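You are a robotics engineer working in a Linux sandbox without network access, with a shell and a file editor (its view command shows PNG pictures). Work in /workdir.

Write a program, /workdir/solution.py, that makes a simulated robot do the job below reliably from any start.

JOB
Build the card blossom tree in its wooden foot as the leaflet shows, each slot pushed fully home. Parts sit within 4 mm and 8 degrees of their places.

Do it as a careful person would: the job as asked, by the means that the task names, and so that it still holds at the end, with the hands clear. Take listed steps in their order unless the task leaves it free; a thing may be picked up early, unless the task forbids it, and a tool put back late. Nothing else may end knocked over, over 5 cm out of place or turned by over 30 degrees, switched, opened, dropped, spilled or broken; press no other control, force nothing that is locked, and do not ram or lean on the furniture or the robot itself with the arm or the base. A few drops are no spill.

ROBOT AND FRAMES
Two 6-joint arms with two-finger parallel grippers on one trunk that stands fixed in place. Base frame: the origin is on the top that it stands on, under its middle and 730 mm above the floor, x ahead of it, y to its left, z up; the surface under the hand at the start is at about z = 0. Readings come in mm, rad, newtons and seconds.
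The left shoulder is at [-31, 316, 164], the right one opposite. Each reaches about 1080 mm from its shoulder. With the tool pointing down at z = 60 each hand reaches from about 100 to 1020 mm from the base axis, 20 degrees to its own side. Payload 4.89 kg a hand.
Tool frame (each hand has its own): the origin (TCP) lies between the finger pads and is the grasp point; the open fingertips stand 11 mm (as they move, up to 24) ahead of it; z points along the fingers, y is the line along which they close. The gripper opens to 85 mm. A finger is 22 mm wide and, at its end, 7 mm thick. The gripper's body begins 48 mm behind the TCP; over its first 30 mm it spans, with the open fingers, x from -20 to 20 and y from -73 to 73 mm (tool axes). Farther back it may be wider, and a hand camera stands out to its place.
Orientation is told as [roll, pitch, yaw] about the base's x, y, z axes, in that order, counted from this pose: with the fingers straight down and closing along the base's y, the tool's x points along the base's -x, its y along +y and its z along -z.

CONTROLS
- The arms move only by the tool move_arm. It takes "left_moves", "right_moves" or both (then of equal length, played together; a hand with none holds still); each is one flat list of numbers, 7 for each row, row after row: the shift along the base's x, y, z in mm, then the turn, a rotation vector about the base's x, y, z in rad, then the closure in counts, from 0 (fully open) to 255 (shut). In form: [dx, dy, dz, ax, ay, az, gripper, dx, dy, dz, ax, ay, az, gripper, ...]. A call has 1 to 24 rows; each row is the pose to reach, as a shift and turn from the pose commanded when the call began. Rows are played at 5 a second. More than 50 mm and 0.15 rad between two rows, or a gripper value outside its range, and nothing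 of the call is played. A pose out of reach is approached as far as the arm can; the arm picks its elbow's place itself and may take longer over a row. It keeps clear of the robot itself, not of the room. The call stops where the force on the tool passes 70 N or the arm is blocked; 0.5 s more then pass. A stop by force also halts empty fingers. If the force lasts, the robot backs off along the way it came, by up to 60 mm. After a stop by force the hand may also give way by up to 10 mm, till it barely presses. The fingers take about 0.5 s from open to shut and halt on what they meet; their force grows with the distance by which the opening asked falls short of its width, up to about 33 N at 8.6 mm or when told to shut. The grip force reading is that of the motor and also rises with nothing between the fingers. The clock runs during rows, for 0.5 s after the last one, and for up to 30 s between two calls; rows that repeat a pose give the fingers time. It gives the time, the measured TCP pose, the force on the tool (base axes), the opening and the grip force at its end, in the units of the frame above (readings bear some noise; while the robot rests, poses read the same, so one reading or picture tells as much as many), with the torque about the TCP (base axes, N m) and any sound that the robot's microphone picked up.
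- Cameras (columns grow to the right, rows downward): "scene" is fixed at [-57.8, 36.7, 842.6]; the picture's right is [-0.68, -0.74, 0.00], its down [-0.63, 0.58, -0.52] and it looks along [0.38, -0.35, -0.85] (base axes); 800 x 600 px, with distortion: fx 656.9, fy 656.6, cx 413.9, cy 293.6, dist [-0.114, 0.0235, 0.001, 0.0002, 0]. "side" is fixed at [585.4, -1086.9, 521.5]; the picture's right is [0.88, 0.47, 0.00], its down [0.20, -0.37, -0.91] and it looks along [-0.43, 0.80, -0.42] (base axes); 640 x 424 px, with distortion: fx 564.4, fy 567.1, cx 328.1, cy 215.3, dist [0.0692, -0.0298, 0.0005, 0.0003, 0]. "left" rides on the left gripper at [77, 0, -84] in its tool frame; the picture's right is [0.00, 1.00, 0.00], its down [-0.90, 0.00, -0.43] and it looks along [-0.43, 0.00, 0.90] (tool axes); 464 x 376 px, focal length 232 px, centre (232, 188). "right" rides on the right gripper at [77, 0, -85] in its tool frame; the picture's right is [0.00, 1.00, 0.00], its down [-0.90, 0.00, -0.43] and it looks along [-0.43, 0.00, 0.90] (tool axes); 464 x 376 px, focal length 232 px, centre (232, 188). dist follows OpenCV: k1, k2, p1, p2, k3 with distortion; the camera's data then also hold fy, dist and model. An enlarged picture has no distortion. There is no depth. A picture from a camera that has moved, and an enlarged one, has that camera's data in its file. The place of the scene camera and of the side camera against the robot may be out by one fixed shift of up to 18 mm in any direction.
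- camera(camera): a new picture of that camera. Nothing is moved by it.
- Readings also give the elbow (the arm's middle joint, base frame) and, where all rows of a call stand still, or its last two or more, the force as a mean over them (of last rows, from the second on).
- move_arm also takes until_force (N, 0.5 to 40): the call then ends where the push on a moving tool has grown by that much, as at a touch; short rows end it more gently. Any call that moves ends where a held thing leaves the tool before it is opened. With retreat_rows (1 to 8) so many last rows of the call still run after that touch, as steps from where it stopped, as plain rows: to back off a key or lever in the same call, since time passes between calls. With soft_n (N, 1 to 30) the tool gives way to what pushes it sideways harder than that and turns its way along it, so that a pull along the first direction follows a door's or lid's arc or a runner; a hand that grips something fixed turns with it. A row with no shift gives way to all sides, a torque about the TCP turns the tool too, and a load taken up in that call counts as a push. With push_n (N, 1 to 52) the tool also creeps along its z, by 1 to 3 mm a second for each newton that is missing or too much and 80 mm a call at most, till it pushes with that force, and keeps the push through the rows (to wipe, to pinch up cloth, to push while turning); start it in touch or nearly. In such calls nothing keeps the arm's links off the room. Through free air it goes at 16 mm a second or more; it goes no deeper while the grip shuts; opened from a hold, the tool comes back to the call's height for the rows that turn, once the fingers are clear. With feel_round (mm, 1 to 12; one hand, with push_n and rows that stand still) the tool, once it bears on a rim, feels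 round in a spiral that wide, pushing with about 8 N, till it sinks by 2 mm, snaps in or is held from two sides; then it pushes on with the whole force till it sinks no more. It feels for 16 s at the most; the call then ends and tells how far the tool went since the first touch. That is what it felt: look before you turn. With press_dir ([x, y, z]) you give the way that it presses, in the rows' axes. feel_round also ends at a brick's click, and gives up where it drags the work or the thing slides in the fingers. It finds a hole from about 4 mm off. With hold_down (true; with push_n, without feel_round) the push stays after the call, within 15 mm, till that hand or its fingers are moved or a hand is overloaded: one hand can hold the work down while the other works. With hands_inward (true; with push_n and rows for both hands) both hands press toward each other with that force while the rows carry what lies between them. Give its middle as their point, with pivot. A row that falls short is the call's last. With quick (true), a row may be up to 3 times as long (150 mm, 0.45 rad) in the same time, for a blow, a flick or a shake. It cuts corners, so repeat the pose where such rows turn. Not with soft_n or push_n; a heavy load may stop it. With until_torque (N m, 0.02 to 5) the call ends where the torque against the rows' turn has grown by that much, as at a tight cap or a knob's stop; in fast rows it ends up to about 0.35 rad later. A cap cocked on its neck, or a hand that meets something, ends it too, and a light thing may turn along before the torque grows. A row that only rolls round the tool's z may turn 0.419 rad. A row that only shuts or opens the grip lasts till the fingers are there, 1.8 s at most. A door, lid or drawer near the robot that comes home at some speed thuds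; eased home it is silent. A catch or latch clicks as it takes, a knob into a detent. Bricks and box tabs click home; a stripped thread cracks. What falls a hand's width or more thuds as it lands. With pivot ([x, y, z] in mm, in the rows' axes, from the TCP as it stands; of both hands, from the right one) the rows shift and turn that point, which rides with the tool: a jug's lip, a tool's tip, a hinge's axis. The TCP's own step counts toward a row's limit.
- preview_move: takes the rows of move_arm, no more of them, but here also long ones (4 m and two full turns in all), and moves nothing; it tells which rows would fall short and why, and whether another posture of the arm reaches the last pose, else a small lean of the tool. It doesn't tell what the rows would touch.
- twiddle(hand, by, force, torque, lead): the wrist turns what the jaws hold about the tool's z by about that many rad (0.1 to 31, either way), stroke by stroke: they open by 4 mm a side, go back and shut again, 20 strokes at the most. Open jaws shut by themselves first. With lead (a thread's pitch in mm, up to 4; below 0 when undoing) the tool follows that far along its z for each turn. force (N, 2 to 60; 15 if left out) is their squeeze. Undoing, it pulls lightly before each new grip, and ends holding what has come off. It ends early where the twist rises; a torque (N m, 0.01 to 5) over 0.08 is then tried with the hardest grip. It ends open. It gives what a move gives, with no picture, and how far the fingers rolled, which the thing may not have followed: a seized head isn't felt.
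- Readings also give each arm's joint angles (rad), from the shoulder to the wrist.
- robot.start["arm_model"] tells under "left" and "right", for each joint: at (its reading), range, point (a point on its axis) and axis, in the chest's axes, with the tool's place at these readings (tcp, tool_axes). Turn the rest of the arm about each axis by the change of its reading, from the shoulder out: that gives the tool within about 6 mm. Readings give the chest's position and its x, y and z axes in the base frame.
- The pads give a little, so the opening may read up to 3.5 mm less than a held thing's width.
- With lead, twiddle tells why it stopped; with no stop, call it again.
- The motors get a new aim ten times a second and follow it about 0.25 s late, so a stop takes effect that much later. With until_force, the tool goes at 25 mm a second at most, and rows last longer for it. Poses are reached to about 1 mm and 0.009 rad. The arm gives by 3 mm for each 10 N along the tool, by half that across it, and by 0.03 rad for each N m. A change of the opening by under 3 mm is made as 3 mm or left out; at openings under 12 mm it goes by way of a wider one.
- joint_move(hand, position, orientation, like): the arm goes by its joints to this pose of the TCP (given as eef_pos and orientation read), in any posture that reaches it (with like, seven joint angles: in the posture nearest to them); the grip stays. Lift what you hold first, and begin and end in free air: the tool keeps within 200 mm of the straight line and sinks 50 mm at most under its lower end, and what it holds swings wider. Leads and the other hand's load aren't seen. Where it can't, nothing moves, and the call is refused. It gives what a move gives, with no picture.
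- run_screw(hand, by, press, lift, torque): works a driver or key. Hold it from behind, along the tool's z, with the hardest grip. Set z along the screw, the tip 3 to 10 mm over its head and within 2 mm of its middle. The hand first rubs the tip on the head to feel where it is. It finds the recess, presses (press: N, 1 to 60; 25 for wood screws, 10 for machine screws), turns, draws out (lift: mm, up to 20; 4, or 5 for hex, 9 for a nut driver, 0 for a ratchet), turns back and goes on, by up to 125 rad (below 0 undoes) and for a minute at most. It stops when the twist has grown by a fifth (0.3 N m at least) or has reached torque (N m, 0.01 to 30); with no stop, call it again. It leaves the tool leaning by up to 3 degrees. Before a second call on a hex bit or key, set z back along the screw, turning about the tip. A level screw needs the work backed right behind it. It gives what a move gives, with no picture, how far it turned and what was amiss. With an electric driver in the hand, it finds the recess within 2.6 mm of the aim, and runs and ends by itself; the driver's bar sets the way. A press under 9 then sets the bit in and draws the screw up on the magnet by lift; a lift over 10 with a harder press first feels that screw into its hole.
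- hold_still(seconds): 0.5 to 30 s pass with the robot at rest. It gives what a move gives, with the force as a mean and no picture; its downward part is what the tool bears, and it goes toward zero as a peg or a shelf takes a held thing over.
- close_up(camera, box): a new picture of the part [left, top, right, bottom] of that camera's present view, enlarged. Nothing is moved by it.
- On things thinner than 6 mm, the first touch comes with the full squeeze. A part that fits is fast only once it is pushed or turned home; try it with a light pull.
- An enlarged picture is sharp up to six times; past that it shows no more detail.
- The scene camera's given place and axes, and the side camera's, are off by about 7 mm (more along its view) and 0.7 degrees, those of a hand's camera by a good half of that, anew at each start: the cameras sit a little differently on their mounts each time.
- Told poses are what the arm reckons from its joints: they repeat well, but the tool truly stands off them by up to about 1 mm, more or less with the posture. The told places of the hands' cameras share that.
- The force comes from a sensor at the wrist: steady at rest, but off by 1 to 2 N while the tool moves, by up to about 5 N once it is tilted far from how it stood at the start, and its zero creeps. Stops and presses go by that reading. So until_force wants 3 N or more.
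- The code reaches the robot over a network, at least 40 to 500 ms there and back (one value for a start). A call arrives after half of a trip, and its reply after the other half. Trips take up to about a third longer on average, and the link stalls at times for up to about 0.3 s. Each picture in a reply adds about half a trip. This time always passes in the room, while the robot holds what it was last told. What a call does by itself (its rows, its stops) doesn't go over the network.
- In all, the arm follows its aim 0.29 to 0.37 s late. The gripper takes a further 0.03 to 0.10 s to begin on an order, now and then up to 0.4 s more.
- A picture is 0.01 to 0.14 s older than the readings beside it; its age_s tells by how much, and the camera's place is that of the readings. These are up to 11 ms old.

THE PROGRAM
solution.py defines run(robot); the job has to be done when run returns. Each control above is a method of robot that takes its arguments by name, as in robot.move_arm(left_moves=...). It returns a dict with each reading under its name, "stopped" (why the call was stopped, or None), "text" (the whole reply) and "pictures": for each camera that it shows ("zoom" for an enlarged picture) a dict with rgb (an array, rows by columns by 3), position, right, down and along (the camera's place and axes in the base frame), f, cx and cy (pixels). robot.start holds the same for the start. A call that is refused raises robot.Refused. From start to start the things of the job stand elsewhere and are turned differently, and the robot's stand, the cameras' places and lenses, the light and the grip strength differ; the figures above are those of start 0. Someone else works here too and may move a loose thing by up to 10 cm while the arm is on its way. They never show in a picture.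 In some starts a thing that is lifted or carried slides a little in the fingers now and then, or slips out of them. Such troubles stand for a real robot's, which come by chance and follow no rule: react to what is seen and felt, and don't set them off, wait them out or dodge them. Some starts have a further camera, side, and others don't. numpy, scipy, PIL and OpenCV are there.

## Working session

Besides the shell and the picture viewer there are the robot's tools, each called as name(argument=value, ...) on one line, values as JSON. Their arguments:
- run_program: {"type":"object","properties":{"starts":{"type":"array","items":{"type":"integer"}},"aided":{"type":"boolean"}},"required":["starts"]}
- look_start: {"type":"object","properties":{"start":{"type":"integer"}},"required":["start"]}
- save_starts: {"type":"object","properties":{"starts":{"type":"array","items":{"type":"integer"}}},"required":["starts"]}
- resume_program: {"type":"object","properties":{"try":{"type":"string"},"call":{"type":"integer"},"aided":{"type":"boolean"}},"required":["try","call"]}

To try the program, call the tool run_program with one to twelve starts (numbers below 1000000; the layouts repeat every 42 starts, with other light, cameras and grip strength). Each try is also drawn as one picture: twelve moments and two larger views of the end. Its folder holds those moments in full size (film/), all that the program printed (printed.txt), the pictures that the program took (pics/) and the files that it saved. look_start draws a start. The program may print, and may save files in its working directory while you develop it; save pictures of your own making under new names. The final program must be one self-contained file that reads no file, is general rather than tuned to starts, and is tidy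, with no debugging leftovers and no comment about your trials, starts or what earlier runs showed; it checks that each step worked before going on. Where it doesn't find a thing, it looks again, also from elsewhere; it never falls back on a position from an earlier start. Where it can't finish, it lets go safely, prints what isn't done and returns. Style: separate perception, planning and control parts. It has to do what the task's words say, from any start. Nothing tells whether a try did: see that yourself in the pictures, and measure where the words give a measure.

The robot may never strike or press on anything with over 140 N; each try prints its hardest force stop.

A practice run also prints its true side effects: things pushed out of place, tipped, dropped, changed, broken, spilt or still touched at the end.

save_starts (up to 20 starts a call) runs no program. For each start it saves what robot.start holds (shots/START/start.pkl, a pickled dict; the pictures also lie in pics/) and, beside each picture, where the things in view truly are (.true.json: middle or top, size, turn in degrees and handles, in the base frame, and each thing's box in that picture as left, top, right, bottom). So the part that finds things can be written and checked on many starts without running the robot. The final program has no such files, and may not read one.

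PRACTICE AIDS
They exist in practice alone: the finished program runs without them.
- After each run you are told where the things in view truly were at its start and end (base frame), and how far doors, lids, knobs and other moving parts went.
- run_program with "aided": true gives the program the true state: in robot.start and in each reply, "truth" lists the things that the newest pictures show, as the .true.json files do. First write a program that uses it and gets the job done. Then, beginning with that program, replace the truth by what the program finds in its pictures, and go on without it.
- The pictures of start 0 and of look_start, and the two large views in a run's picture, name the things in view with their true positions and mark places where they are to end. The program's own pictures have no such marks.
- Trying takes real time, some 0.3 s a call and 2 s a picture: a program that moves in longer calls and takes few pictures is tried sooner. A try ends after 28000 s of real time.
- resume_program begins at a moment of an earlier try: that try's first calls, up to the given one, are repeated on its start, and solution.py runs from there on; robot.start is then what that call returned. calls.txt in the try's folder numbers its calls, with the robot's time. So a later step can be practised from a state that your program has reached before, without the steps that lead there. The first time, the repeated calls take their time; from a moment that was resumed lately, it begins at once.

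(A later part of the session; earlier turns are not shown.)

```bash
cd /workdir; cat dev/src/40_scene.py dev/src/55_sight.py
```

```text
# ======================================================================================
# What the program knows about the table, and how much room that leaves
# ======================================================================================

WALL_X = 700.0
CLUTTER_HEIGHT = 146.0
UNSEEN_HEIGHT = 270.0
FAR = 60.0
OWN_ARM_MARGIN, OWN_PEDESTAL_MARGIN = 29.0, 16.0
BLOCKS = ("foot", "stand", "rack5", "rack4")
ROOTS = BLOCKS + ("leaflet",)


@dataclass(frozen=True)
class Thing:
    """A thing on the table, in a hand, or on another thing.

    seat is its due pose in the frame of what it rests on; on the table, that is its home.
    """
    kind: str
    pose: np.ndarray
    on: str = None
    colour: str = None
    seat: np.ndarray = None

    @property
    def shape(self):
        return SHAPES[self.kind]

    @property
    def fallen(self):
        return self.kind == "disc" and self.on is None

    @property
    def tilt(self):
        """The angle between the face of a card or disc and the table."""
        return np.arccos(min(abs(self.pose[2, 1]), 1))

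    @property
    def lying(self):
        return self.fallen and self.tilt < 0.15


@dataclass(frozen=True)
class ArmState:
    """Joints and opening of an arm; what it holds, and that part's pose in the tool frame.

    barred lists joint angles at which the arm was stopped; plans keep away from them.
    """
    joints: np.ndarray
    opening: float = 85.0
    part: str = None
    hold: np.ndarray = None
    barred: tuple = ()


def moved_things(things, name, new_pose):
    """The things with one of them at a new pose; all that rests on it goes along."""
    change = new_pose @ inverse(things[name].pose)
    things = {**things, name: replace(things[name], pose=new_pose)}
    for other in [other for other, thing in things.items() if thing.on == name]:
        things = moved_things(things, other, change @ things[other].pose)
    return things


def sphere_gaps(a, b):
    """For each sphere of a (n, m, 4), the gap to the nearest sphere of b ((n,) k, 4)."""
    centres = np.swapaxes(b[..., :3], -1, -2)
    squares = (a[..., :3] ** 2).sum(-1)[..., None] + (centres ** 2).sum(-2)[..., None, :] - 2 * a[..., :3] @ centres
    return (np.sqrt(np.maximum(squares, 0)) - b[..., None, :, 3]).min(-1) - a[..., 3]


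def placed_spheres(tools, spheres):
    centres = spheres[:, :3] @ np.swapaxes(tools[:, :3, :3], 1, 2) + tools[:, None, :3, 3]
    return np.concatenate([centres, np.broadcast_to(spheres[:, 3:], centres.shape[:2] + (1,))], axis=-1)


@dataclass(frozen=True, eq=False)
class Scene:
    """Things by name, the state of both arms, and whether all things on the table have been found.

    least_room is the gap that plans leave to an arm's links, its gripper and its load.
    Changes give a new scene, so plans can look ahead.
    """
    things: dict
    arms: dict
    known: bool = True
    least_room: tuple = (8.0, 2.0, 2.0)

    def with_thing(self, name, thing):
        return replace(self, things={**self.things, name: thing})

    def with_arm(self, hand, **changes):
        return replace(self, arms={**self.arms, hand: replace(self.arms[hand], **changes)})

    def barring(self, hand, *joints):
        return self.with_arm(hand, barred=self.arms[hand].barred + joints)

    def moved(self, name, new_pose):
        return replace(self, things=moved_things(self.things, name, new_pose))

    def found_at(self, name, place):
        """The scene with a thing found at a new place on the table; its home goes along."""
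        thing = self.things[name]
        return self.with_thing(name, replace(thing, seat=place @ inverse(thing.pose) @ thing.seat)).moved(name, place)

    def without(self, name):
        return replace(self, things={key: thing for key, thing in self.things.items() if key != name})

    def taken(self, hand, name, hold):
        scene = self.with_thing(name, replace(self.things[name], on=hand))
        return scene.with_arm(hand, part=name, hold=hold, opening=CARD_THICKNESS)

    def seated(self, name, on, seat):
        """The scene with a part in a seat, which is a pose in the frame of what it rests on; None is the table."""
        thing = self.things[name]
        scene = self.with_thing(name, replace(thing, pose=self.things[on].pose @ seat if on else seat, on=on, seat=seat))
        return scene.with_arm(thing.on, part=None, hold=None) if thing.on in HANDS else scene

    def root(self, name):
        """The thing on the table that carries this one."""
        on = self.things[name].on
        return self.root(on) if on in self.things else name

    def group(self, name):
        """A thing on the table and all that it carries."""
        return [other for other in self.things if self.root(other) == name]

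    def tool(self, hand):
        return forward_kinematics(hand, self.arms[hand].joints)[0]

    def pose_of(self, name):
        thing = self.things[name]
        return self.tool(thing.on) @ self.arms[thing.on].hold if thing.on in HANDS else thing.pose

    def loosened(self, name):
        """The pose of a part with most of its lean taken out, at which it comes out of its slot without jamming."""
        thing = self.things[name]
        return blend(self.things[thing.on].pose @ thing.seat, thing.pose, 0.35)

    def floor(self, places):
        """The height of the table, or of a block's top, beneath each of these places."""
        heights = np.zeros(np.shape(places)[:-1])
        for thing in map(self.things.get, BLOCKS):
            local = (np.asarray(places)[..., :2] - thing.pose[:2, 3]) @ thing.pose[:2, :2]
            heights += 2 * thing.shape.half[2] * (np.abs(local) < thing.shape.half[:2]).all(-1)
        return heights

    def laid_flat(self, place, yaw=0.0):
        """The pose of a disc that lies at a place."""
        return level_pose(*place[:2], yaw, self.floor(place)) @ resting(0)

    def posed_things(self):
        """The things, with those in a hand at the poses that the hands give them."""
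        return {name: replace(thing, pose=self.pose_of(name)) for name, thing in self.things.items()}

    def arm_spheres(self, hand, shell_only=False):
        """Spheres around an arm and its gripper as they stand, and around its pedestal."""
        arm = self.arms[hand]
        links = link_spheres(hand, arm.joints)[0]
        return np.concatenate([links if shell_only else padded(links), pedestal_spheres(hand),
                               placed_spheres(self.tool(hand)[None], hand_spheres(arm.opening))[0]])

    def room_gaps(self, spheres):
        """Gaps to the table, the wall, and the space beside the racks where other things stand."""
        x, y, z, radius = np.moveaxis(spheres, -1, 0)
        gaps = np.minimum(z, WALL_X - x)
        if not self.known:
            near_base = np.hypot(x - ARM_BASE[0], np.abs(y) + ARM_BASE[1]) < 270
            gaps = np.minimum(gaps, z - np.where(near_base, 0, UNSEEN_HEIGHT))
        last_rack = max(apply(self.things[rack].pose, SHAPES[rack].footprint)[:, 1].max() for rack in RACKS)
        beside = np.maximum(last_rack + 15 - y, 300 - x)
        gaps = np.minimum(gaps, np.maximum(beside, z - CLUTTER_HEIGHT))
        behind = np.maximum(np.maximum(470 + 0.6 * z - x, z - 270), -y)
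        return np.minimum(gaps, behind) - radius

    def thing_gaps(self, spheres, skip=()):
        gaps = np.full(spheres.shape[:-1], FAR)
        for name, thing in self.things.items():
            if name in skip:
                continue
            frame, shape = self.pose_of(name), thing.shape
            offsets = spheres[..., :3] - apply(frame, shape.centre)
            near = (offsets ** 2).sum(-1) < (shape.radius + spheres[..., 3] + FAR) ** 2
            if near.any():
                local = offsets[near] @ frame[:3, :3] + shape.centre
                gaps[near] = np.minimum(gaps[near], shape.distance(local) - spheres[near][:, 3])
        return gaps

    def clearances(self, hand, joints, touching=(), alone=False):
        """Smallest gaps of an arm's links, its gripper and its load, for each row of joints.

        The load may touch the things named in touching. With alone, the other arm is
        taken to be out of the way.
        """
        arm, other = self.arms[hand], self.arms[OTHER[hand]]
        joints = np.atleast_2d(joints)
        tools = forward_kinematics(hand, joints)
        shell = link_spheres(hand, joints)
        links = padded(shell)
        gripper = placed_spheres(tools, hand_spheres(arm.opening))
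        skip = {arm.part, other.part} if alone else {arm.part}
        other_arm = pedestal_spheres(OTHER[hand]) if alone else self.arm_spheres(OTHER[hand])

        def outside(spheres, ignored):
            return self.thing_gaps(spheres, ignored), self.room_gaps(spheres), sphere_gaps(spheres, other_arm)

        def least(*gaps):
            return np.min([column.min(1) for column in gaps], axis=0)

        link_gaps = least(*outside(links, skip), sphere_gaps(shell, MAST_SPHERES),
                          sphere_gaps(shell[:, LOWER_LINKS], TRUNK_SPHERES) + 6,
                          sphere_gaps(shell[:, NECK_LINKS], links[:, UPPER_LINKS]) + 8,
                          sphere_gaps(shell[:, NECK_LINKS], pedestal_spheres(hand)) + 8)
        gripper_gaps = least(*outside(gripper, skip), sphere_gaps(gripper, RESERVED_SPHERES),
                             sphere_gaps(gripper, shell[:, MAIN_LINKS]) - OWN_ARM_MARGIN,
                             sphere_gaps(gripper, pedestal_spheres(hand)) - OWN_PEDESTAL_MARGIN)
        if not arm.part:
            return link_gaps, gripper_gaps, np.full(len(joints), FAR)
        load = placed_spheres(tools @ arm.hold, self.things[arm.part].shape.spheres())
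        return link_gaps, gripper_gaps, least(*outside(load, skip | set(touching)), sphere_gaps(load, links[:, :39]),
                                              sphere_gaps(load, np.r_[MAST_SPHERES, pedestal_spheres(hand)]))


# ======================================================================================
# Perception: finding the things
# ======================================================================================

TABLE_AREA = ((-20, -760), (520, 330))
FALLING_AREA = ((-20, -760), (560, 330))
LEAFLET_AREA = ((420, -520, -0.45), (680, 100, 0.45))
NEARBY = np.array([130.0, 130.0, 0.8])
FROM_AFAR, FROM_NEAR = (6, 4, 2.5, 1.5, 0.8, 0.4), (2.5, 1.5, 0.8, 0.4)
GOOD_SCORE, SURE_SCORE, FOUND_SCORE, LEAST_SCORE = 0.6, 0.5, 0.42, 0.3
NOVELTY = 0.25
CANDIDATES = 12
PLACES_AROUND = [(0, 0), (5, 0), (-5, 0), (0, 5), (0, -5)]
UPPER_MIDDLE = np.array([77, 0, 387, 251])
IN_FINGERS = np.array([10.0, 0.3, 10.0, 0.003, 0.2, 0.003])
IN_SEAT = np.array([1.0, 1.0, 4.0, 0.04, 0.04, 0.02])
PLACE_TOLERANCE, TURN_TOLERANCE = 4.0, np.radians(8)


def unpacked_kit():
    """All things with the parts that they hold at first, far off the table until they are found."""
    away = pose((-5000, 0, 0))
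    things = {root: Thing(root, away, seat=away) for root in ROOTS}
    for index, card in enumerate(CARDS):
        things[card] = Thing(card, away @ stand_seat(index), "stand", seat=stand_seat(index))
    for rack, count in RACKS.items():
        for index in range(count):
            seat = rack_seat(rack, index)
            things[f"disc {index + 1} of {rack}"] = Thing("disc", away @ seat, rack, seat=seat)
    return things


def vacant(things, root, places):
    """Those places at which no other thing stands."""
    centres = np.c_[places[:, :2], np.full(len(places), 15.0)]
    gaps = [SHAPES[other].distance(apply(inverse(things[other].pose), centres)) for other in ROOTS if other != root]
    return places[np.min(gaps, axis=0) > 25]


def oddness(scene, disc):
    """How much the pose of a fallen disc speaks against a fit: most lie flat, and all touch what is beneath them."""
    hovering = disc.pose[2, 3] - resting(disc.tilt)[2, 3] - scene.floor(disc.pose[:3, 3])
    return 0.06 * (not disc.lying) + 0.02 * abs(hovering)


def resting_places(scene, name, area, floor, tilt):
    """The places (x, y, yaw) within an area at which a disc can rest at this tilt, on a top of this height."""
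    places = grid_of_places(*np.c_[area, (0, 2 * np.pi if tilt else 0.1)])
    centres = np.c_[places[:, :2], np.tile((floor + resting(tilt)[2, 3], 0.0), (len(places), 1))]
    gaps = scene.thing_gaps(centres, [name, *BLOCKS] if floor else [name])
    steady = tilt == 0 or (gaps < DISC_RADIUS + 15 if tilt < np.pi / 2 else not floor)
    return places[(gaps > 0) & (scene.room_gaps(centres) > 0) & (scene.floor(places) == floor) & steady]


def tint(fit, name):
    """How red and how yellow a card or disc looks in the pictures of a fit."""
    thing, samples = fit.things[name], [np.zeros((1, 3))]
    for index, picture in enumerate(fit.pictures):
        camera = fit.camera(index)
        facing = unit(apply(inverse(thing.pose), camera[:3, 3]))[1]
        points = apply(thing.pose, thing.shape.face() + (0, np.sign(facing) * CARD_THICKNESS / 2, 0))
        points = points[picture.unhidden(camera, fit.things, name, points) & (abs(facing) > 0.2)]
        columns, rows = np.round(picture.project(camera, points, points)[0]).astype(int).T
        samples.append(picture.colours[rows, columns])
    return np.median(np.concatenate(samples), axis=0)[1:]


def coloured(fit):
    """The things of a fit, with the discs sorted into the colours that the tips take."""
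    tints = {name: tint(fit, name) for name, thing in fit.things.items() if thing.kind == "disc"}
    yellow = max(tints, key=lambda name: tints[name][1] - 0.4 * tints[name][0])
    order = sorted(set(tints) - {yellow}, key=lambda name: -tints[name][0]) + [yellow]
    return {**fit.things, **{name: replace(fit.things[name], colour=tip.colour) for name, tip in zip(order, TIPS)}}


class Sight:
    """Takes pictures with the hands' cameras, and tells from them where things are."""

    def __init__(self, robot):
        self.robot = robot
        self.mounts = {hand: np.eye(4) for hand in HANDS}
        self.calibrated = set()

    def picture(self, scene, hand, box=None):
        if box is None:
            return Picture(self.robot.camera(camera=hand)["pictures"][hand], hand, scene)
        return Picture(self.robot.close_up(camera=hand, box=box.tolist())["pictures"]["zoom"], hand, scene)

    def picture_of(self, scene, hand, names):
        """A picture that is enlarged to these things."""
        points = np.concatenate([apply(scene.pose_of(name), scene.things[name].shape.edges.points) for name in names])
        local = apply(inverse(scene.tool(hand) @ CAMERA_MOUNT), points)
        shares = local[:, :2] / np.maximum(local[:, 2:], 30) * CAMERA_FOCAL / CAMERA_SIZE + 0.5
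        low, high = np.clip(shares.min(0) - 0.04, 0, 1), np.clip(shares.max(0) + 0.04, 0, 1)
        half = max((high - low).max() / 2, 0.1)
        middle = np.clip((low + high) / 2, half, 1 - half)
        box = np.r_[(middle - half) * CAMERA_SIZE, (middle + half) * CAMERA_SIZE]
        return self.picture(scene, hand, box if half < 0.47 else None)

    def fit(self, things, names, pictures, spreads):
        hand = pictures[0].hand
        play = {name: play_of(things[name]) for name in names}
        mount_play = np.full(6, FIRM) if hand in self.calibrated else MOUNT_ERROR
        return Fit(things, play, pictures, self.mounts[hand], mount_play).run(spreads)

    def search(self, scene, root, pictures, low, high):
        """The best fit of a thing and its parts between two bounds (x, y, yaw)."""
        things, group = scene.posed_things(), scene.group(root)
        views = [(picture, picture.told @ self.mounts[picture.hand]) for picture in pictures]
        places = vacant(things, root, grid_of_places(low, high))
        places = likely_places(views, telling_edges(things, group), places, CANDIDATES)
        fits = [self.fit(moved_things(things, root, level_pose(*place)), group, pictures, FROM_AFAR[:-1])
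                for place in places]
        return max(fits, key=lambda fit: fit.score(group))

    def find_anywhere(self, scene, root, pictures):
        """The scene with a thing found anywhere on the table, or None. At first it has to show all its parts."""
        period = np.pi / 2 if root == "foot" else np.pi
        first_yaw = yaw_of(scene.things[root].pose) - period / 2
        bounds = LEAFLET_AREA if root == "leaflet" else np.c_[TABLE_AREA, (first_yaw, first_yaw + period)]
        fit, group = self.search(scene, root, pictures, *bounds), scene.group(root)
        if fit.score(group) < FOUND_SCORE or (not scene.known and min(fit.support.values()) < LEAST_SCORE):
            return None
        green_is_short = root == "stand" and not scene.known and tint(fit, "tall")[0] > tint(fit, "short")[0]
        return scene.found_at(root, fit.things[root].pose @ level_pose(0, 0, np.pi * green_is_short))

    def disc_fits(self, scene, name, pictures, area, tilts):
        """Fits of a fallen disc on the table or a block within an area, begun at these tilts; the best first."""
        edges, fits = SHAPES["disc"].edges, []
        rim = np.random.default_rng(0).permutation(np.flatnonzero(edges.creases))
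        views = [(picture, picture.told @ self.mounts[picture.hand]) for picture in pictures]
        for floor, tilt in itertools.product({0.0} | {2 * SHAPES[block].half[2] for block in BLOCKS}, tilts):
            attitude, places = shifted(resting(tilt), floor * UP), resting_places(scene, name, area, floor, tilt)
            outline = apply(attitude, edges.points[rim]), edges.tangents[rim] @ attitude[:3, :3].T
            for place in likely_places(views, outline, places) if len(places) else ():
                things = scene.seated(name, None, level_pose(*place) @ attitude).posed_things()
                fits.append(self.fit(things, [name], pictures, FROM_AFAR[1:-1]))
        return sorted(fits, key=lambda fit: oddness(scene, fit.things[name]) - fit.score([name]))

    def fallen_discs(self, scene, name, pictures, earlier_pictures):
        """The poses at which these pictures show something new like a disc, the likeliest first."""
        for picture in pictures:
            picture.discount(picture.told @ self.mounts[picture.hand], scene.posed_things().values(), earlier_pictures)
        fits = self.disc_fits(scene, name, pictures, FALLING_AREA, np.radians((0, 30, 60, 90)))
        earlier_scores = [self.fit(fit.things, [name], earlier_pictures, FROM_NEAR[2:3]).score([name]) for fit in fits]
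        return [fit.things[name].pose for fit, earlier in zip(fits, earlier_scores)
                if fit.score([name]) > max(FOUND_SCORE, earlier + NOVELTY)]

    def fallen_pose(self, scene, name, pictures):
        """The exact pose of a fallen disc, with the slot of one that lies flat; None if it proves to be no disc."""
        spot = scene.things[name].pose[:2, 3]
        fits = self.disc_fits(scene, name, pictures, (spot - 24, spot + 25), np.linspace(0, np.pi / 2, 7))
        fits = [fit for fit in fits if np.linalg.norm(fit.things[name].pose[:2, 3] - spot) < 40][:1]
        if not fits or fits[0].score([name]) < SURE_SCORE:
            return None
        found = fits[0].things[name]
        if found.lying:
            turned = [scene.laid_flat(found.pose[:3, 3], yaw) for yaw in np.arange(24) * np.pi / 12]
            fits = [self.fit(moved_things(fits[0].things, name, frame), [name], pictures, FROM_NEAR) for frame in turned]
        return max(fits, key=lambda fit: fit.score([name])).things[name].pose

    def calibrate(self, scene, hand, pictures):
        """Finds how a camera sits on its hand, and with that the exact places and the colours of the things."""
        fit = self.fit(scene.posed_things(), [name for name in scene.things if name != "leaflet"], pictures, FROM_AFAR)
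        self.mounts[hand] = fit.mount
        self.calibrated.add(hand)
        plain = any(thing.kind == "disc" and thing.colour is None for thing in scene.things.values())
        return replace(scene, things=coloured(fit) if plain else fit.things)

    def glance(self, scene, hand):
        """The scene with those things found anew that a wide picture shows to have left their places."""
        pictures = [self.picture(scene, hand)]
        for root in ROOTS:
            group, frame = scene.group(root), scene.things[root].pose
            fit = self.fit(scene.posed_things(), group, pictures, FROM_NEAR[:-1])
            if fit.shown[root] > 60 and fit.score(group) < SURE_SCORE:
                middle = np.r_[frame[:2, 3], yaw_of(frame)]
                other = self.search(scene, root, pictures, middle - NEARBY, middle + NEARBY)
                if other.score(group) > max(fit.score(group) + 0.1, FOUND_SCORE):
                    scene = scene.found_at(root, other.things[root].pose)
        return scene

    def look(self, scene, hand, root):
        """A fit of a thing and its parts to an enlarged picture.

        A poor fit is begun again from places around. A card that is seen edge-on also matches
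        one thickness aside, so other leans are tried as well.
        """
        group = scene.group(root)
        pictures = [self.picture_of(scene, hand, group)]
        best = self.fit(scene.posed_things(), group, pictures, FROM_NEAR)
        for x, y in PLACES_AROUND if best.score(group) < GOOD_SCORE else ():
            things = moved_things(scene.posed_things(), root, shifted(scene.things[root].pose, (x, y, 0)))
            best = max(best, self.fit(things, group, pictures, FROM_AFAR[1:]), key=lambda fit: fit.score(group))
        for card, lean in itertools.product([card for card in CARDS if card in group], (0.02, -0.02)):
            leaning = moved_things(best.things, card, best.things[card].pose @ pose(turn=(lean, 0, 0)))
            best = max(best, self.fit(leaning, group, pictures, FROM_NEAR[1:]), key=lambda fit: fit.score(group))
        return best

    def held_pose(self, scene, viewer, part, root):
        """The pose of a part that may have slid in the other hand's fingers, measured against a thing; or None."""
        things, group = scene.posed_things(), scene.group(root)
        pictures = [self.picture_of(scene, viewer, group + [part]), self.picture_of(scene, viewer, [part])]
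        steady = {name: 0.3 * play_of(things[name]) if name != root else np.full(6, FIRM) for name in group}
        mount = Fit(things, steady, pictures[:1], self.mounts[viewer], 0.4 * MOUNT_ERROR).run(FROM_NEAR).mount
        edges = things[part].shape.edges
        plane = things[part].pose @ pose(things[part].shape.centre) @ FACE_UP
        into = inverse(plane) @ things[part].pose
        order = np.random.default_rng(0).permutation(np.flatnonzero(edges.creases))
        outline = apply(into, edges.points[order]), edges.tangents[order] @ into[:3, :3].T
        views = [(pictures[0], inverse(plane) @ pictures[0].told @ mount)]
        places = likely_places(views, outline, grid_of_places((-36, -36, -0.52), (37, 37, 0.53)))
        fits = []
        for x, y, turn in [(0, 0, 0)] + [(x, y, turn + more) for x, y, turn in places for more in (0, -0.25, 0.25)]:
            slid = {**things, part: replace(things[part], pose=plane @ level_pose(x, y, turn) @ into)}
            fits.append(Fit(slid, {part: IN_FINGERS}, pictures, mount).run(FROM_NEAR))
        best = max(fits, key=lambda fit: fit.score([part]))
        return best.things[part].pose if best.score([part]) > LEAST_SCORE else None

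    def badly_seated(self, scene, pictures):
        """The parts of the tree that these pictures show off their seats, or not at all."""
        parts = [name for name in scene.group("foot") if name != "foot"]
        play = {"foot": ON_TABLE, **dict.fromkeys(parts, IN_SEAT)}
        fit = Fit(scene.posed_things(), play, pictures, self.mounts[pictures[0].hand]).run(FROM_AFAR[1:])

        def sits_well(name):
            thing = fit.things[name]
            distance, angle = gap(thing.pose, fit.things[thing.on].pose @ thing.seat)
            return fit.support[name] > LEAST_SCORE and distance < PLACE_TOLERANCE and angle < TURN_TOLERANCE

        return [name for name in parts if not sits_well(name)]
```

```bash
cd /workdir; cat dev/src/50_edges.py dev/src/70_control.py
```

```text
# ======================================================================================
# Perception: matching the edges of known shapes to pictures
# ======================================================================================

COLOUR_AXES = np.array([[1 / 3, 1 / 3, 1 / 3], [1.0, -1.0, 0.0], [0.4, 0.4, -0.8]], np.float32).T
DIRECTIONS = 8
FIRM = 1e-4
CAMERA_SLACK = np.array([0.4, 0.4, 0.4, 0.0015, 0.0015, 0.0015])
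MOUNT_ERROR = np.array([4.0, 4.0, 4.0, 0.008, 0.008, 0.008])
ON_TABLE = np.array([30.0, 30.0, FIRM, FIRM, FIRM, 0.3])
ON_ITS_FACE = np.array([30.0, FIRM, 30.0, FIRM, 0.5, FIRM])
ON_ITS_RIM = np.array([10.0, 10.0, 0.1, 0.01, FIRM, 0.3])
CARD_PLAY = np.array([0.5, 0.3, 0.1, 0.015, 0.002, 0.007])
DISC_PLAY = np.array([0.5, 0.5, 0.2, 0.02, 0.005, 0.01])
EDGE_NOISE = 1.2
SEARCH_STEP = np.array([12.0, 12.0, 0.13])


class Picture:
    """A picture from a hand's camera, with the robot as it stood then."""

    def __init__(self, data, hand, scene):
        self.hand = hand
        self.told = np.eye(4)
        self.told[:3] = np.c_[data["right"], data["down"], data["along"], data["position"]]
        self.focal, self.centre = data["f"], np.array([data["cx"], data["cy"]]) - 0.5
        self.colours = cv2.GaussianBlur(np.log(data["rgb"].astype(np.float32) + 12) @ COLOUR_AXES, (0, 0), 0.7)
        self.size = np.array(self.colours.shape[1::-1])
        self.slopes = [cv2.Sobel(self.colours, -1, *order, scale=1 / 8) for order in ((1, 0), (0, 1))]
        self.grain = np.median(np.linalg.norm(np.dstack(self.slopes), axis=-1))
        self.robot = np.concatenate([MAST_SPHERES] + [scene.arm_spheres(arm, shell_only=True) for arm in HANDS])

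    def project(self, camera, points, tangents):
        """Pixels of edge points, the edges' directions there in pixels per mm, and the points' depths."""
        local, along = apply(inverse(camera), points), tangents @ camera[:3, :3]
        depth = np.maximum(local[..., 2:], 1.0)
        flat = local[..., :2] / depth
        return flat * self.focal + self.centre, (along[..., :2] - flat * along[..., 2:]) * self.focal / depth, depth

    def contains(self, pixels, border=3):
        return ((pixels > border) & (pixels < self.size - 1 - border)).all(-1)

    def unhidden(self, camera, things, name, points):
        """Which points of a thing neither the robot nor any thing hides."""
        eye = camera[:3, 3]
        clear = self.contains(self.project(camera, points, points)[0]) & ~spheres_hide(self.robot, eye, points)
        for other, thing in things.items():
            into = inverse(thing.pose)
            margin = -0.7 if other in (name, things[name].on) else 0.3
            clear[clear] = ~thing.shape.hides(apply(into, eye), apply(into, points[clear]), margin)
        return clear

    def visible_edges(self, camera, things, name):
        """Which edge points of a thing should show."""
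        thing = things[name]
        edges = thing.shape.edges
        facing = (edges.faces * unit(apply(inverse(thing.pose), camera[:3, 3]) - edges.points)[:, None]).sum(-1)
        shown = (facing.max(1) > 0.04) & (edges.creases | (facing.min(1) <= 0.04))
        shown[shown] = self.unhidden(camera, things, name, apply(thing.pose, edges.points[shown]))
        return shown

    def edge_offsets(self, pixels, normals, spreads):
        """How far along its normal each expected edge is found, and how sure that is (0 to 1)."""
        reach = int(min(2.5 * spreads.max(), 30)) + 2
        steps = np.arange(-reach, reach + 1)
        tangents = normals @ np.array([[0, 1], [-1, 0]])
        lines = pixels[:, None] + steps[:, None] * normals[:, None]
        taps = [(lines + shift * tangents[:, None]).astype(np.float32) for shift in (-1.5, 0, 1.5)]
        slopes = np.stack([sum(cv2.remap(slope, tap, None, cv2.INTER_LINEAR) for tap in taps) / 3
                           for slope in self.slopes], axis=-1)
        across, along = (np.linalg.norm((slopes * way[:, None, None]).sum(-1), axis=-1) for way in (normals, tangents))
        before, middle, behind = across[:, :-2], across[:, 1:-1], across[:, 2:]
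        peaks = (middle > before) & (middle >= behind) & (middle > 1.5 * along[:, 1:-1])
        offsets = steps[1:-1] + peaks * 0.5 * (behind - before) / np.maximum(2 * middle - before - behind, 1e-9)
        strengths = peaks * middle ** 4 / (middle ** 4 + (2 * self.grain) ** 4)
        masses = strengths * np.exp(-0.5 * (offsets / spreads[:, None]) ** 2)
        total = masses.sum(1)
        return (masses * offsets).sum(1) / np.maximum(total, 1e-9), total / (total + 0.25)

    def directed_edges(self):
        """For each of several directions, a map of the edges that run that way."""
        x, y = self.slopes
        doubled = cv2.GaussianBlur(np.dstack([(y * y - x * x).sum(-1), -2 * (x * y).sum(-1)]), (0, 0), 1.0)
        power = np.linalg.norm(doubled, axis=-1)
        angles = 2 * np.pi * np.arange(DIRECTIONS) / DIRECTIONS
        aligned = np.maximum(unit(doubled) @ np.array([np.cos(angles), np.sin(angles)], np.float32), 0) ** 2
        return aligned * (power / (power + (3 * self.grain) ** 2))[..., None]

    def discount(self, camera, things, earlier_pictures):
        """Leaves the edges of known things out of searches, and all that an earlier picture from this place shows."""
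        points = np.concatenate([apply(thing.pose, thing.shape.edges.points) for thing in things])
        pixels = self.project(camera, points, points)[0]
        known = np.zeros_like(self.directed_edges)
        known[tuple(np.round(pixels[self.contains(pixels, 0)]).astype(int).T[::-1])] = 1
        known = cv2.dilate(known, np.ones((7, 7)))
        for earlier in earlier_pictures:
            distance, angle = gap(self.told, earlier.told)
            if distance < 5 and angle < 0.02 and self.focal == earlier.focal:
                known += cv2.dilate(earlier.directed_edges, np.ones((3, 3)))
        self.directed_edges = np.maximum(self.directed_edges - known, 0)

    def votes(self, camera, points, tangents, tolerance):
        """For each set of edge points (n, m, 3): how well edges agree within a tolerance in mm, and the share in view."""
        radius = round(tolerance * self.focal / max(abs(camera[2, 3]), 150))
        near = cv2.dilate(self.directed_edges, cv2.getStructuringElement(cv2.MORPH_ELLIPSE, (2 * radius + 1,) * 2))
        near -= near.mean(-1, keepdims=True)
        pixels, runs, _ = self.project(camera, points, tangents)
        columns, rows = np.moveaxis(np.clip(pixels + 0.5, 0, self.size - 1).astype(int), -1, 0)
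        directions = np.round(np.arctan2(runs[..., 1], runs[..., 0]) * DIRECTIONS / np.pi).astype(int) % DIRECTIONS
        inside = self.contains(pixels)
        return np.array([(near[rows, columns, directions] * inside).mean(-1), inside.mean(-1)])


def spheres_hide(spheres, eye, points):
    """Which points these spheres hide, apart from those around the eye itself."""
    spheres = spheres[np.linalg.norm(spheres[:, :3] - eye, axis=1) > spheres[:, 3] + 15]
    rays, centres = points - eye, spheres[:, :3] - eye
    lengths = np.linalg.norm(rays, axis=1, keepdims=True)
    ahead = rays / lengths @ centres.T
    nearest = np.clip(ahead, 0, lengths)
    return ((centres ** 2).sum(1) - 2 * nearest * ahead + nearest ** 2 < spheres[:, 3] ** 2).any(1)


def twist_of(frame):
    return np.r_[frame[:3, 3], Rotation.from_matrix(frame[:3, :3]).as_rotvec()]


def twist_rows(frame, points, pulls):
    """How edge offsets change as a frame shifts along its own axes and turns about them."""
    pulls = pulls @ frame[:3, :3]
    return np.c_[pulls, np.cross(apply(inverse(frame), points), pulls)]


def play_of(thing):
    """How far a thing may stand off its due pose, along and about its own axes."""
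    if thing.fallen:
        return ON_ITS_FACE if thing.lying else ON_ITS_RIM
    if thing.on is None:
        return ON_TABLE
    return DISC_PLAY if thing.kind == "disc" else CARD_PLAY


class Fit:
    """Adjusts the poses of things, and the mount of the camera, until their edges lie on those in pictures.

    play tells for each thing to be adjusted how far it may stand off its due pose. Afterwards,
    support tells for each of them the share of its edges that were found, and shown how many
    edge points should have been visible.
    """

    def __init__(self, things, play, pictures, mount, mount_play=np.full(6, FIRM)):
        self.things, self.play, self.pictures = dict(things), play, pictures
        self.first_poses = {name: things[name].pose for name in play}
        self.first_mount = self.mount = mount
        self.mount_play = mount_play
        self.slack = [np.eye(4)] * len(pictures)
        self.support, self.shown = {}, {}

    def camera(self, index):
        return self.pictures[index].told @ self.mount @ self.slack[index]

    def run(self, spreads):
        """Fits from coarse to fine; each spread tells in mm how far off an edge is expected."""
        for spread in spreads:
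            shown = [{name: picture.visible_edges(self.camera(index), self.things, name) for name in self.play}
                     for index, picture in enumerate(self.pictures)]
            for _ in range(3):
                self.improve(shown, spread)
        return self

    def score(self, names):
        """The share of these things' edges that were found; it counts for less where few are in view."""
        return sum(self.support[name] * self.shown[name] for name in names) / (sum(map(self.shown.get, names)) + 20)

    def carriers(self, name):
        """A thing and those beneath it, as far as they are being adjusted."""
        return [name] + self.carriers(self.things[name].on) if name in self.play else []

    def deviations(self):
        """How far each thing, each picture's camera and the mount stand off their due poses, and how far they may."""
        offsets = []
        for name in self.play:
            thing = self.things[name]
            due = self.things[thing.on].pose @ thing.seat if thing.on in self.things else self.first_poses[name]
            offsets.append(inverse(due) @ thing.pose)
        offsets += self.slack + [inverse(self.first_mount) @ self.mount]
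        allowed = [*self.play.values()] + [CAMERA_SLACK] * len(self.slack) + [self.mount_play]
        return np.concatenate([twist_of(offset) for offset in offsets]), np.concatenate(allowed)

    def measure(self, index, shown, spread):
        """For the edge points in a picture: their things, their offsets, their weights and the rows of the fit."""
        picture, camera, names = self.pictures[index], self.camera(index), list(self.play)
        owners = np.repeat(np.arange(len(names)), [shown[name].sum() for name in names])
        things = [(self.things[name].pose, self.things[name].shape.edges, shown[name]) for name in names]
        points = np.concatenate([apply(frame, edges.points[chosen]) for frame, edges, chosen in things])
        tangents = np.concatenate([edges.tangents[chosen] @ frame[:3, :3].T for frame, edges, chosen in things])
        pixels, runs, depth = picture.project(camera, points, tangents)
        normals, scales = unit(runs[:, ::-1] * (1, -1)), picture.focal / depth
        offsets, sureness = picture.edge_offsets(pixels, normals, np.maximum(spread * scales[:, 0], 0.8))
        pulls = scales * np.c_[normals, -(normals * (pixels - picture.centre)).sum(1) / picture.focal] @ camera[:3, :3].T
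        rows = np.zeros((len(points), len(names) + len(self.pictures) + 1, 6))
        rows[:, -1] = rows[:, len(names) + index] = -twist_rows(camera, points, pulls)
        for number, name in enumerate(names):
            own = owners == number
            for carrier in self.carriers(name):
                rows[own, names.index(carrier)] = twist_rows(self.things[carrier].pose, points[own], pulls[own])
        return owners, offsets, sureness, np.minimum(np.linalg.norm(runs, axis=1), 1), rows.reshape(len(points), -1)

    def improve(self, shown, spread):
        """One step of weighted least squares."""
        deviations, allowed = self.deviations()
        matrix, vector = np.diag(allowed ** -2.0), -deviations / allowed ** 2
        found, expected = np.zeros((2, len(self.play)))
        for index, chosen in enumerate(shown):
            if any(mask.any() for mask in chosen.values()):
                owners, offsets, sureness, lengths, rows = self.measure(index, chosen, spread)
                weighted = rows.T * (sureness * lengths / EDGE_NOISE ** 2)
                matrix, vector = matrix + weighted @ rows, vector + weighted @ offsets
                found += np.bincount(owners, sureness * lengths, len(found))
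                expected += np.bincount(owners, lengths, len(found))
        self.support, self.shown = dict(zip(self.play, found / (expected + 1))), dict(zip(self.play, expected))
        twists = allowed * np.linalg.solve(matrix * np.outer(allowed, allowed), vector * allowed)
        changes = [pose(twist[:3], twist[3:]) for twist in twists.reshape(-1, 6)]
        for name, change in zip(self.play, changes):
            self.things = moved_things(self.things, name, self.things[name].pose @ change)
        self.slack = [slack @ change for slack, change in zip(self.slack, changes[len(self.play):])]
        self.mount = self.mount @ changes[-1]


def telling_edges(things, names):
    """Edge points of these things that show from above, and their directions, shuffled, in the first one's frame."""
    points, tangents = [], []
    for name in names:
        edges, frame = things[name].shape.edges, inverse(things[names[0]].pose) @ things[name].pose
        placed = apply(frame, edges.points)
        chosen = edges.creases & (placed[:, 2] > 2 * things[names[0]].shape.half[2] - 1)
        chosen |= (name == "leaflet") & (edges.faces[..., 0].min(1) < -0.5)
        points.append(placed[chosen][::1 if name == names[0] else 3])
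        tangents.append((edges.tangents[chosen] @ frame[:3, :3].T)[::1 if name == names[0] else 3])
    points, tangents = np.concatenate(points), np.concatenate(tangents)
    order = np.random.default_rng(0).permutation(len(points))
    return points[order], tangents[order]


def grid_of_places(low, high):
    """Places (x, y, yaw) between two bounds."""
    return np.stack(np.meshgrid(*map(np.arange, low, high, SEARCH_STEP)), axis=-1).reshape(-1, 3)


def likely_places(views, edges, places, count=3):
    """The best places on and between those of a grid for a thing with these edges.

    A view is a picture and the pose of its camera.
    """
    step = SEARCH_STEP
    neighbours = np.array(list(itertools.product((-1, 0, 1), repeat=3)))
    for level in range(4):
        used = [column[:120 if level else 60] for column in edges]
        scores = np.concatenate([place_scores(views, used, batch, 0.6 * step[0] + 1.5)
                                 for batch in np.array_split(places, len(places) // 12000 + 1)])
        best = distinct(places[np.argsort(-scores)], 1.2 * step if level < 3 else (25, 25, 0.4), 300 >> level)
        step = step / 2
        places = (best[:, None] + neighbours * step).reshape(-1, 3)
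    return best[:count]


def place_scores(views, edges, places, tolerance):
    turns = np.swapaxes(Rotation.from_euler("z", places[:, 2:]).as_matrix(), 1, 2)
    points = edges[0] @ turns + (places * (1, 1, 0))[:, None]
    votes, in_view = sum(picture.votes(camera, points, edges[1] @ turns, tolerance) for picture, camera in views)
    return votes / (in_view + 0.7)


def distinct(places, spacing, count):
    """The first places of a list that do not lie within a spacing of an earlier one."""
    kept = []
    places = places[:40 * count]
    while len(places) and len(kept) < count:
        kept.append(places[0])
        places = places[(np.abs(places - places[0]) > spacing).any(1)]
    return np.array(kept)


# ======================================================================================
# Control: arms and grippers
# ======================================================================================

FULL_OPENING = 85.0
LEAST_HELD_WIDTH = 1.0
SLOW_ZONE = 28.0
OVERTRAVEL = 4.0


class Slipped(Trouble):
    """The part is no longer between the fingers."""


class Blocked(Trouble):
    """An arm cannot do its work in the posture that it is in."""


class Bumped(Blocked):
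    """An arm met something where the way should have been free."""


class Arms:
    """Moves the arms and grippers, and keeps the latest readings."""

    def __init__(self, robot):
        self.robot = robot
        self.reading = robot.start
        self.closure = dict.fromkeys(HANDS, 0)
        self.holding = dict.fromkeys(HANDS, False)
        self.idle_force = dict.fromkeys(HANDS, 0.0)

    def tool(self, hand):
        turn = Rotation.from_euler("xyz", self.reading[f"{hand}_orientation"]).as_rotvec()
        return pose(self.reading[f"{hand}_eef_pos"], turn) @ TOOL_DOWN

    def joints(self, hand):
        return inverse_kinematics(hand, self.tool(hand))[0][0]

    def width(self, hand):
        return self.reading[f"{hand}_width"]

    def height(self, hand):
        return self.reading[f"{hand}_eef_pos"][2]

    def tare(self, hand):
        self.idle_force[hand] = self.reading[f"{hand}_contact_force"][2]

    def load(self, hand):
        """The weight that a hand has taken up since it was tared."""
        return self.idle_force[hand] - self.reading[f"{hand}_contact_force"][2]

    def leaning(self):
        return "leant on" in self.reading["text"]

    def check_grips(self):
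        for hand in HANDS:
            if self.holding[hand] and self.width(hand) < LEAST_HELD_WIDTH:
                self.holding[hand] = False
                raise Slipped(f"the part slipped out of the {hand} hand")

    def pause(self):
        """Lets the arms come to rest."""
        self.reading = self.robot.hold_still(seconds=0.5)
        self.check_grips()

    def send(self, control, hand, rows, **options):
        moves = np.c_[rows, np.full(len(rows), self.closure[hand])].ravel().tolist()
        try:
            return control(**{f"{hand}_moves": moves}, **options)
        except self.robot.Refused as refusal:
            raise Trouble(f"a move was refused: {refusal}") from refusal

    def rows_through(self, hand, tools):
        origin = self.tool(hand)
        return [np.r_[tool[:3, 3] - origin[:3, 3], turn_between(origin, tool)] for tool in tools]

    def out_of_reach(self, hand, tools):
        """Those of these poses that the robot says its arm would fall short of."""
        text = self.send(self.robot.preview_move, hand, self.rows_through(hand, tools))["text"]
        listed = re.search(r"fall short: row (\d+(, \d+)*)", text)
        return [tools[int(row) - 1] for row in listed.group(1).split(",")] if listed else []

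    def play(self, hand, rows, until_force=None, **options):
        """Plays rows of a shift and a turn in one call. Tells whether it ended early at a touch."""
        aim = self.tool(hand)[:3, 3] + rows[-1][:3]
        guard = {"until_force": until_force} if until_force else {}
        was_leaning = self.leaning()
        self.reading = self.send(self.robot.move_arm, hand, rows, **guard, **options)
        self.check_grips()
        stopped = self.reading["stopped"]
        if stopped and guard and "as much as was asked" in stopped:
            return True
        if stopped:
            raise Bumped(f"the {hand} arm was stopped: {stopped}")
        if self.leaning() and not was_leaning:
            raise Bumped(f"the {hand} arm touched something")
        if np.linalg.norm(self.tool(hand)[:3, 3] - aim) > 20:
            raise Blocked(f"the {hand} arm fell short of its aim")
        return False

    def follow(self, hand, tools, until_force=None):
        """Moves the tool through these poses in one call."""
        return self.play(hand, self.rows_through(hand, tools), until_force)

    def slide(self, hand, target, stride, until_force=None):
        """Moves the tool to a pose in a straight line."""
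        origin = self.tool(hand)
        distance, angle = gap(origin, target)
        count = int(max(distance, 200 * angle) / stride) + 1
        tools = [blend(origin, target, (row + 1) / count) for row in range(count)]
        return any(self.follow(hand, tools[first:first + ROWS_PER_CALL], until_force)
                   for first in range(0, count, ROWS_PER_CALL))

    def shift(self, hand, way, stride, until_force=None, **options):
        """Shifts the tool and leaves its aim alone in all other respects, so that an exact alignment is kept."""
        count = int(np.linalg.norm(way) / stride) + 1
        calls = np.array_split(np.tile(np.r_[way, 0, 0, 0] / count, (count, 1)), (count - 1) // ROWS_PER_CALL + 1)
        return any(self.play(hand, np.cumsum(steps, axis=0), until_force, **options) for steps in calls)

    def go_to_height(self, hand, height, stride, until_force=None):
        return self.shift(hand, (height - self.height(hand)) * UP, stride, until_force)

    def push_down(self, hand, home, force):
        """Lowers the tool a little past a height, or until it is stopped twice at the same place."""
        if not self.go_to_height(hand, home + SLOW_ZONE, 3.0, force):
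            self.go_to_height(hand, home - OVERTRAVEL, 1.45, force)
        stop = np.inf
        while home + 1.5 < self.height(hand) < stop - 1.5:
            stop = self.height(hand)
            self.shift(hand, 3 * UP, 3.0)
            self.go_to_height(hand, home - OVERTRAVEL, 1.45, force)

    def align(self, hand, target, point):
        """Brings the tool to a pose close by, and a point of its frame as exactly over its place as the motors allow."""
        self.slide(hand, target, 5.0)
        for _ in range(4):
            self.pause()
            error = (apply(target, point) - apply(self.tool(hand), point)) * (1, 1, 0)
            if np.linalg.norm(error) < 0.6:
                break
            self.shift(hand, error, 5.0)
        distance, angle = gap(self.tool(hand), target)
        if distance > 4 or angle > 0.025:
            raise Blocked(f"the {hand} arm cannot line its hand up")

    def open(self, hand, opening):
        self.holding[hand] = False
        closure = round(255 * (1 - opening / FULL_OPENING))
        if closure != self.closure[hand]:
            self.closure[hand] = closure
            self.play(hand, np.zeros((2, 6)))

    def release(self, hand):
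        """Opens the fingers a little wider than what they may hold."""
        self.open(hand, PINCH_OPENING if self.width(hand) > DISC_RADIUS else WORK_OPENING)

    def grip(self, hand, width=CARD_THICKNESS):
        """Shuts the fingers. Tells whether they hold something of this width."""
        self.open(hand, 0.0)
        self.pause()
        self.holding[hand] = max(width - 4, LEAST_HELD_WIDTH) < self.width(hand) < width + 1.5
        return self.holding[hand]
```

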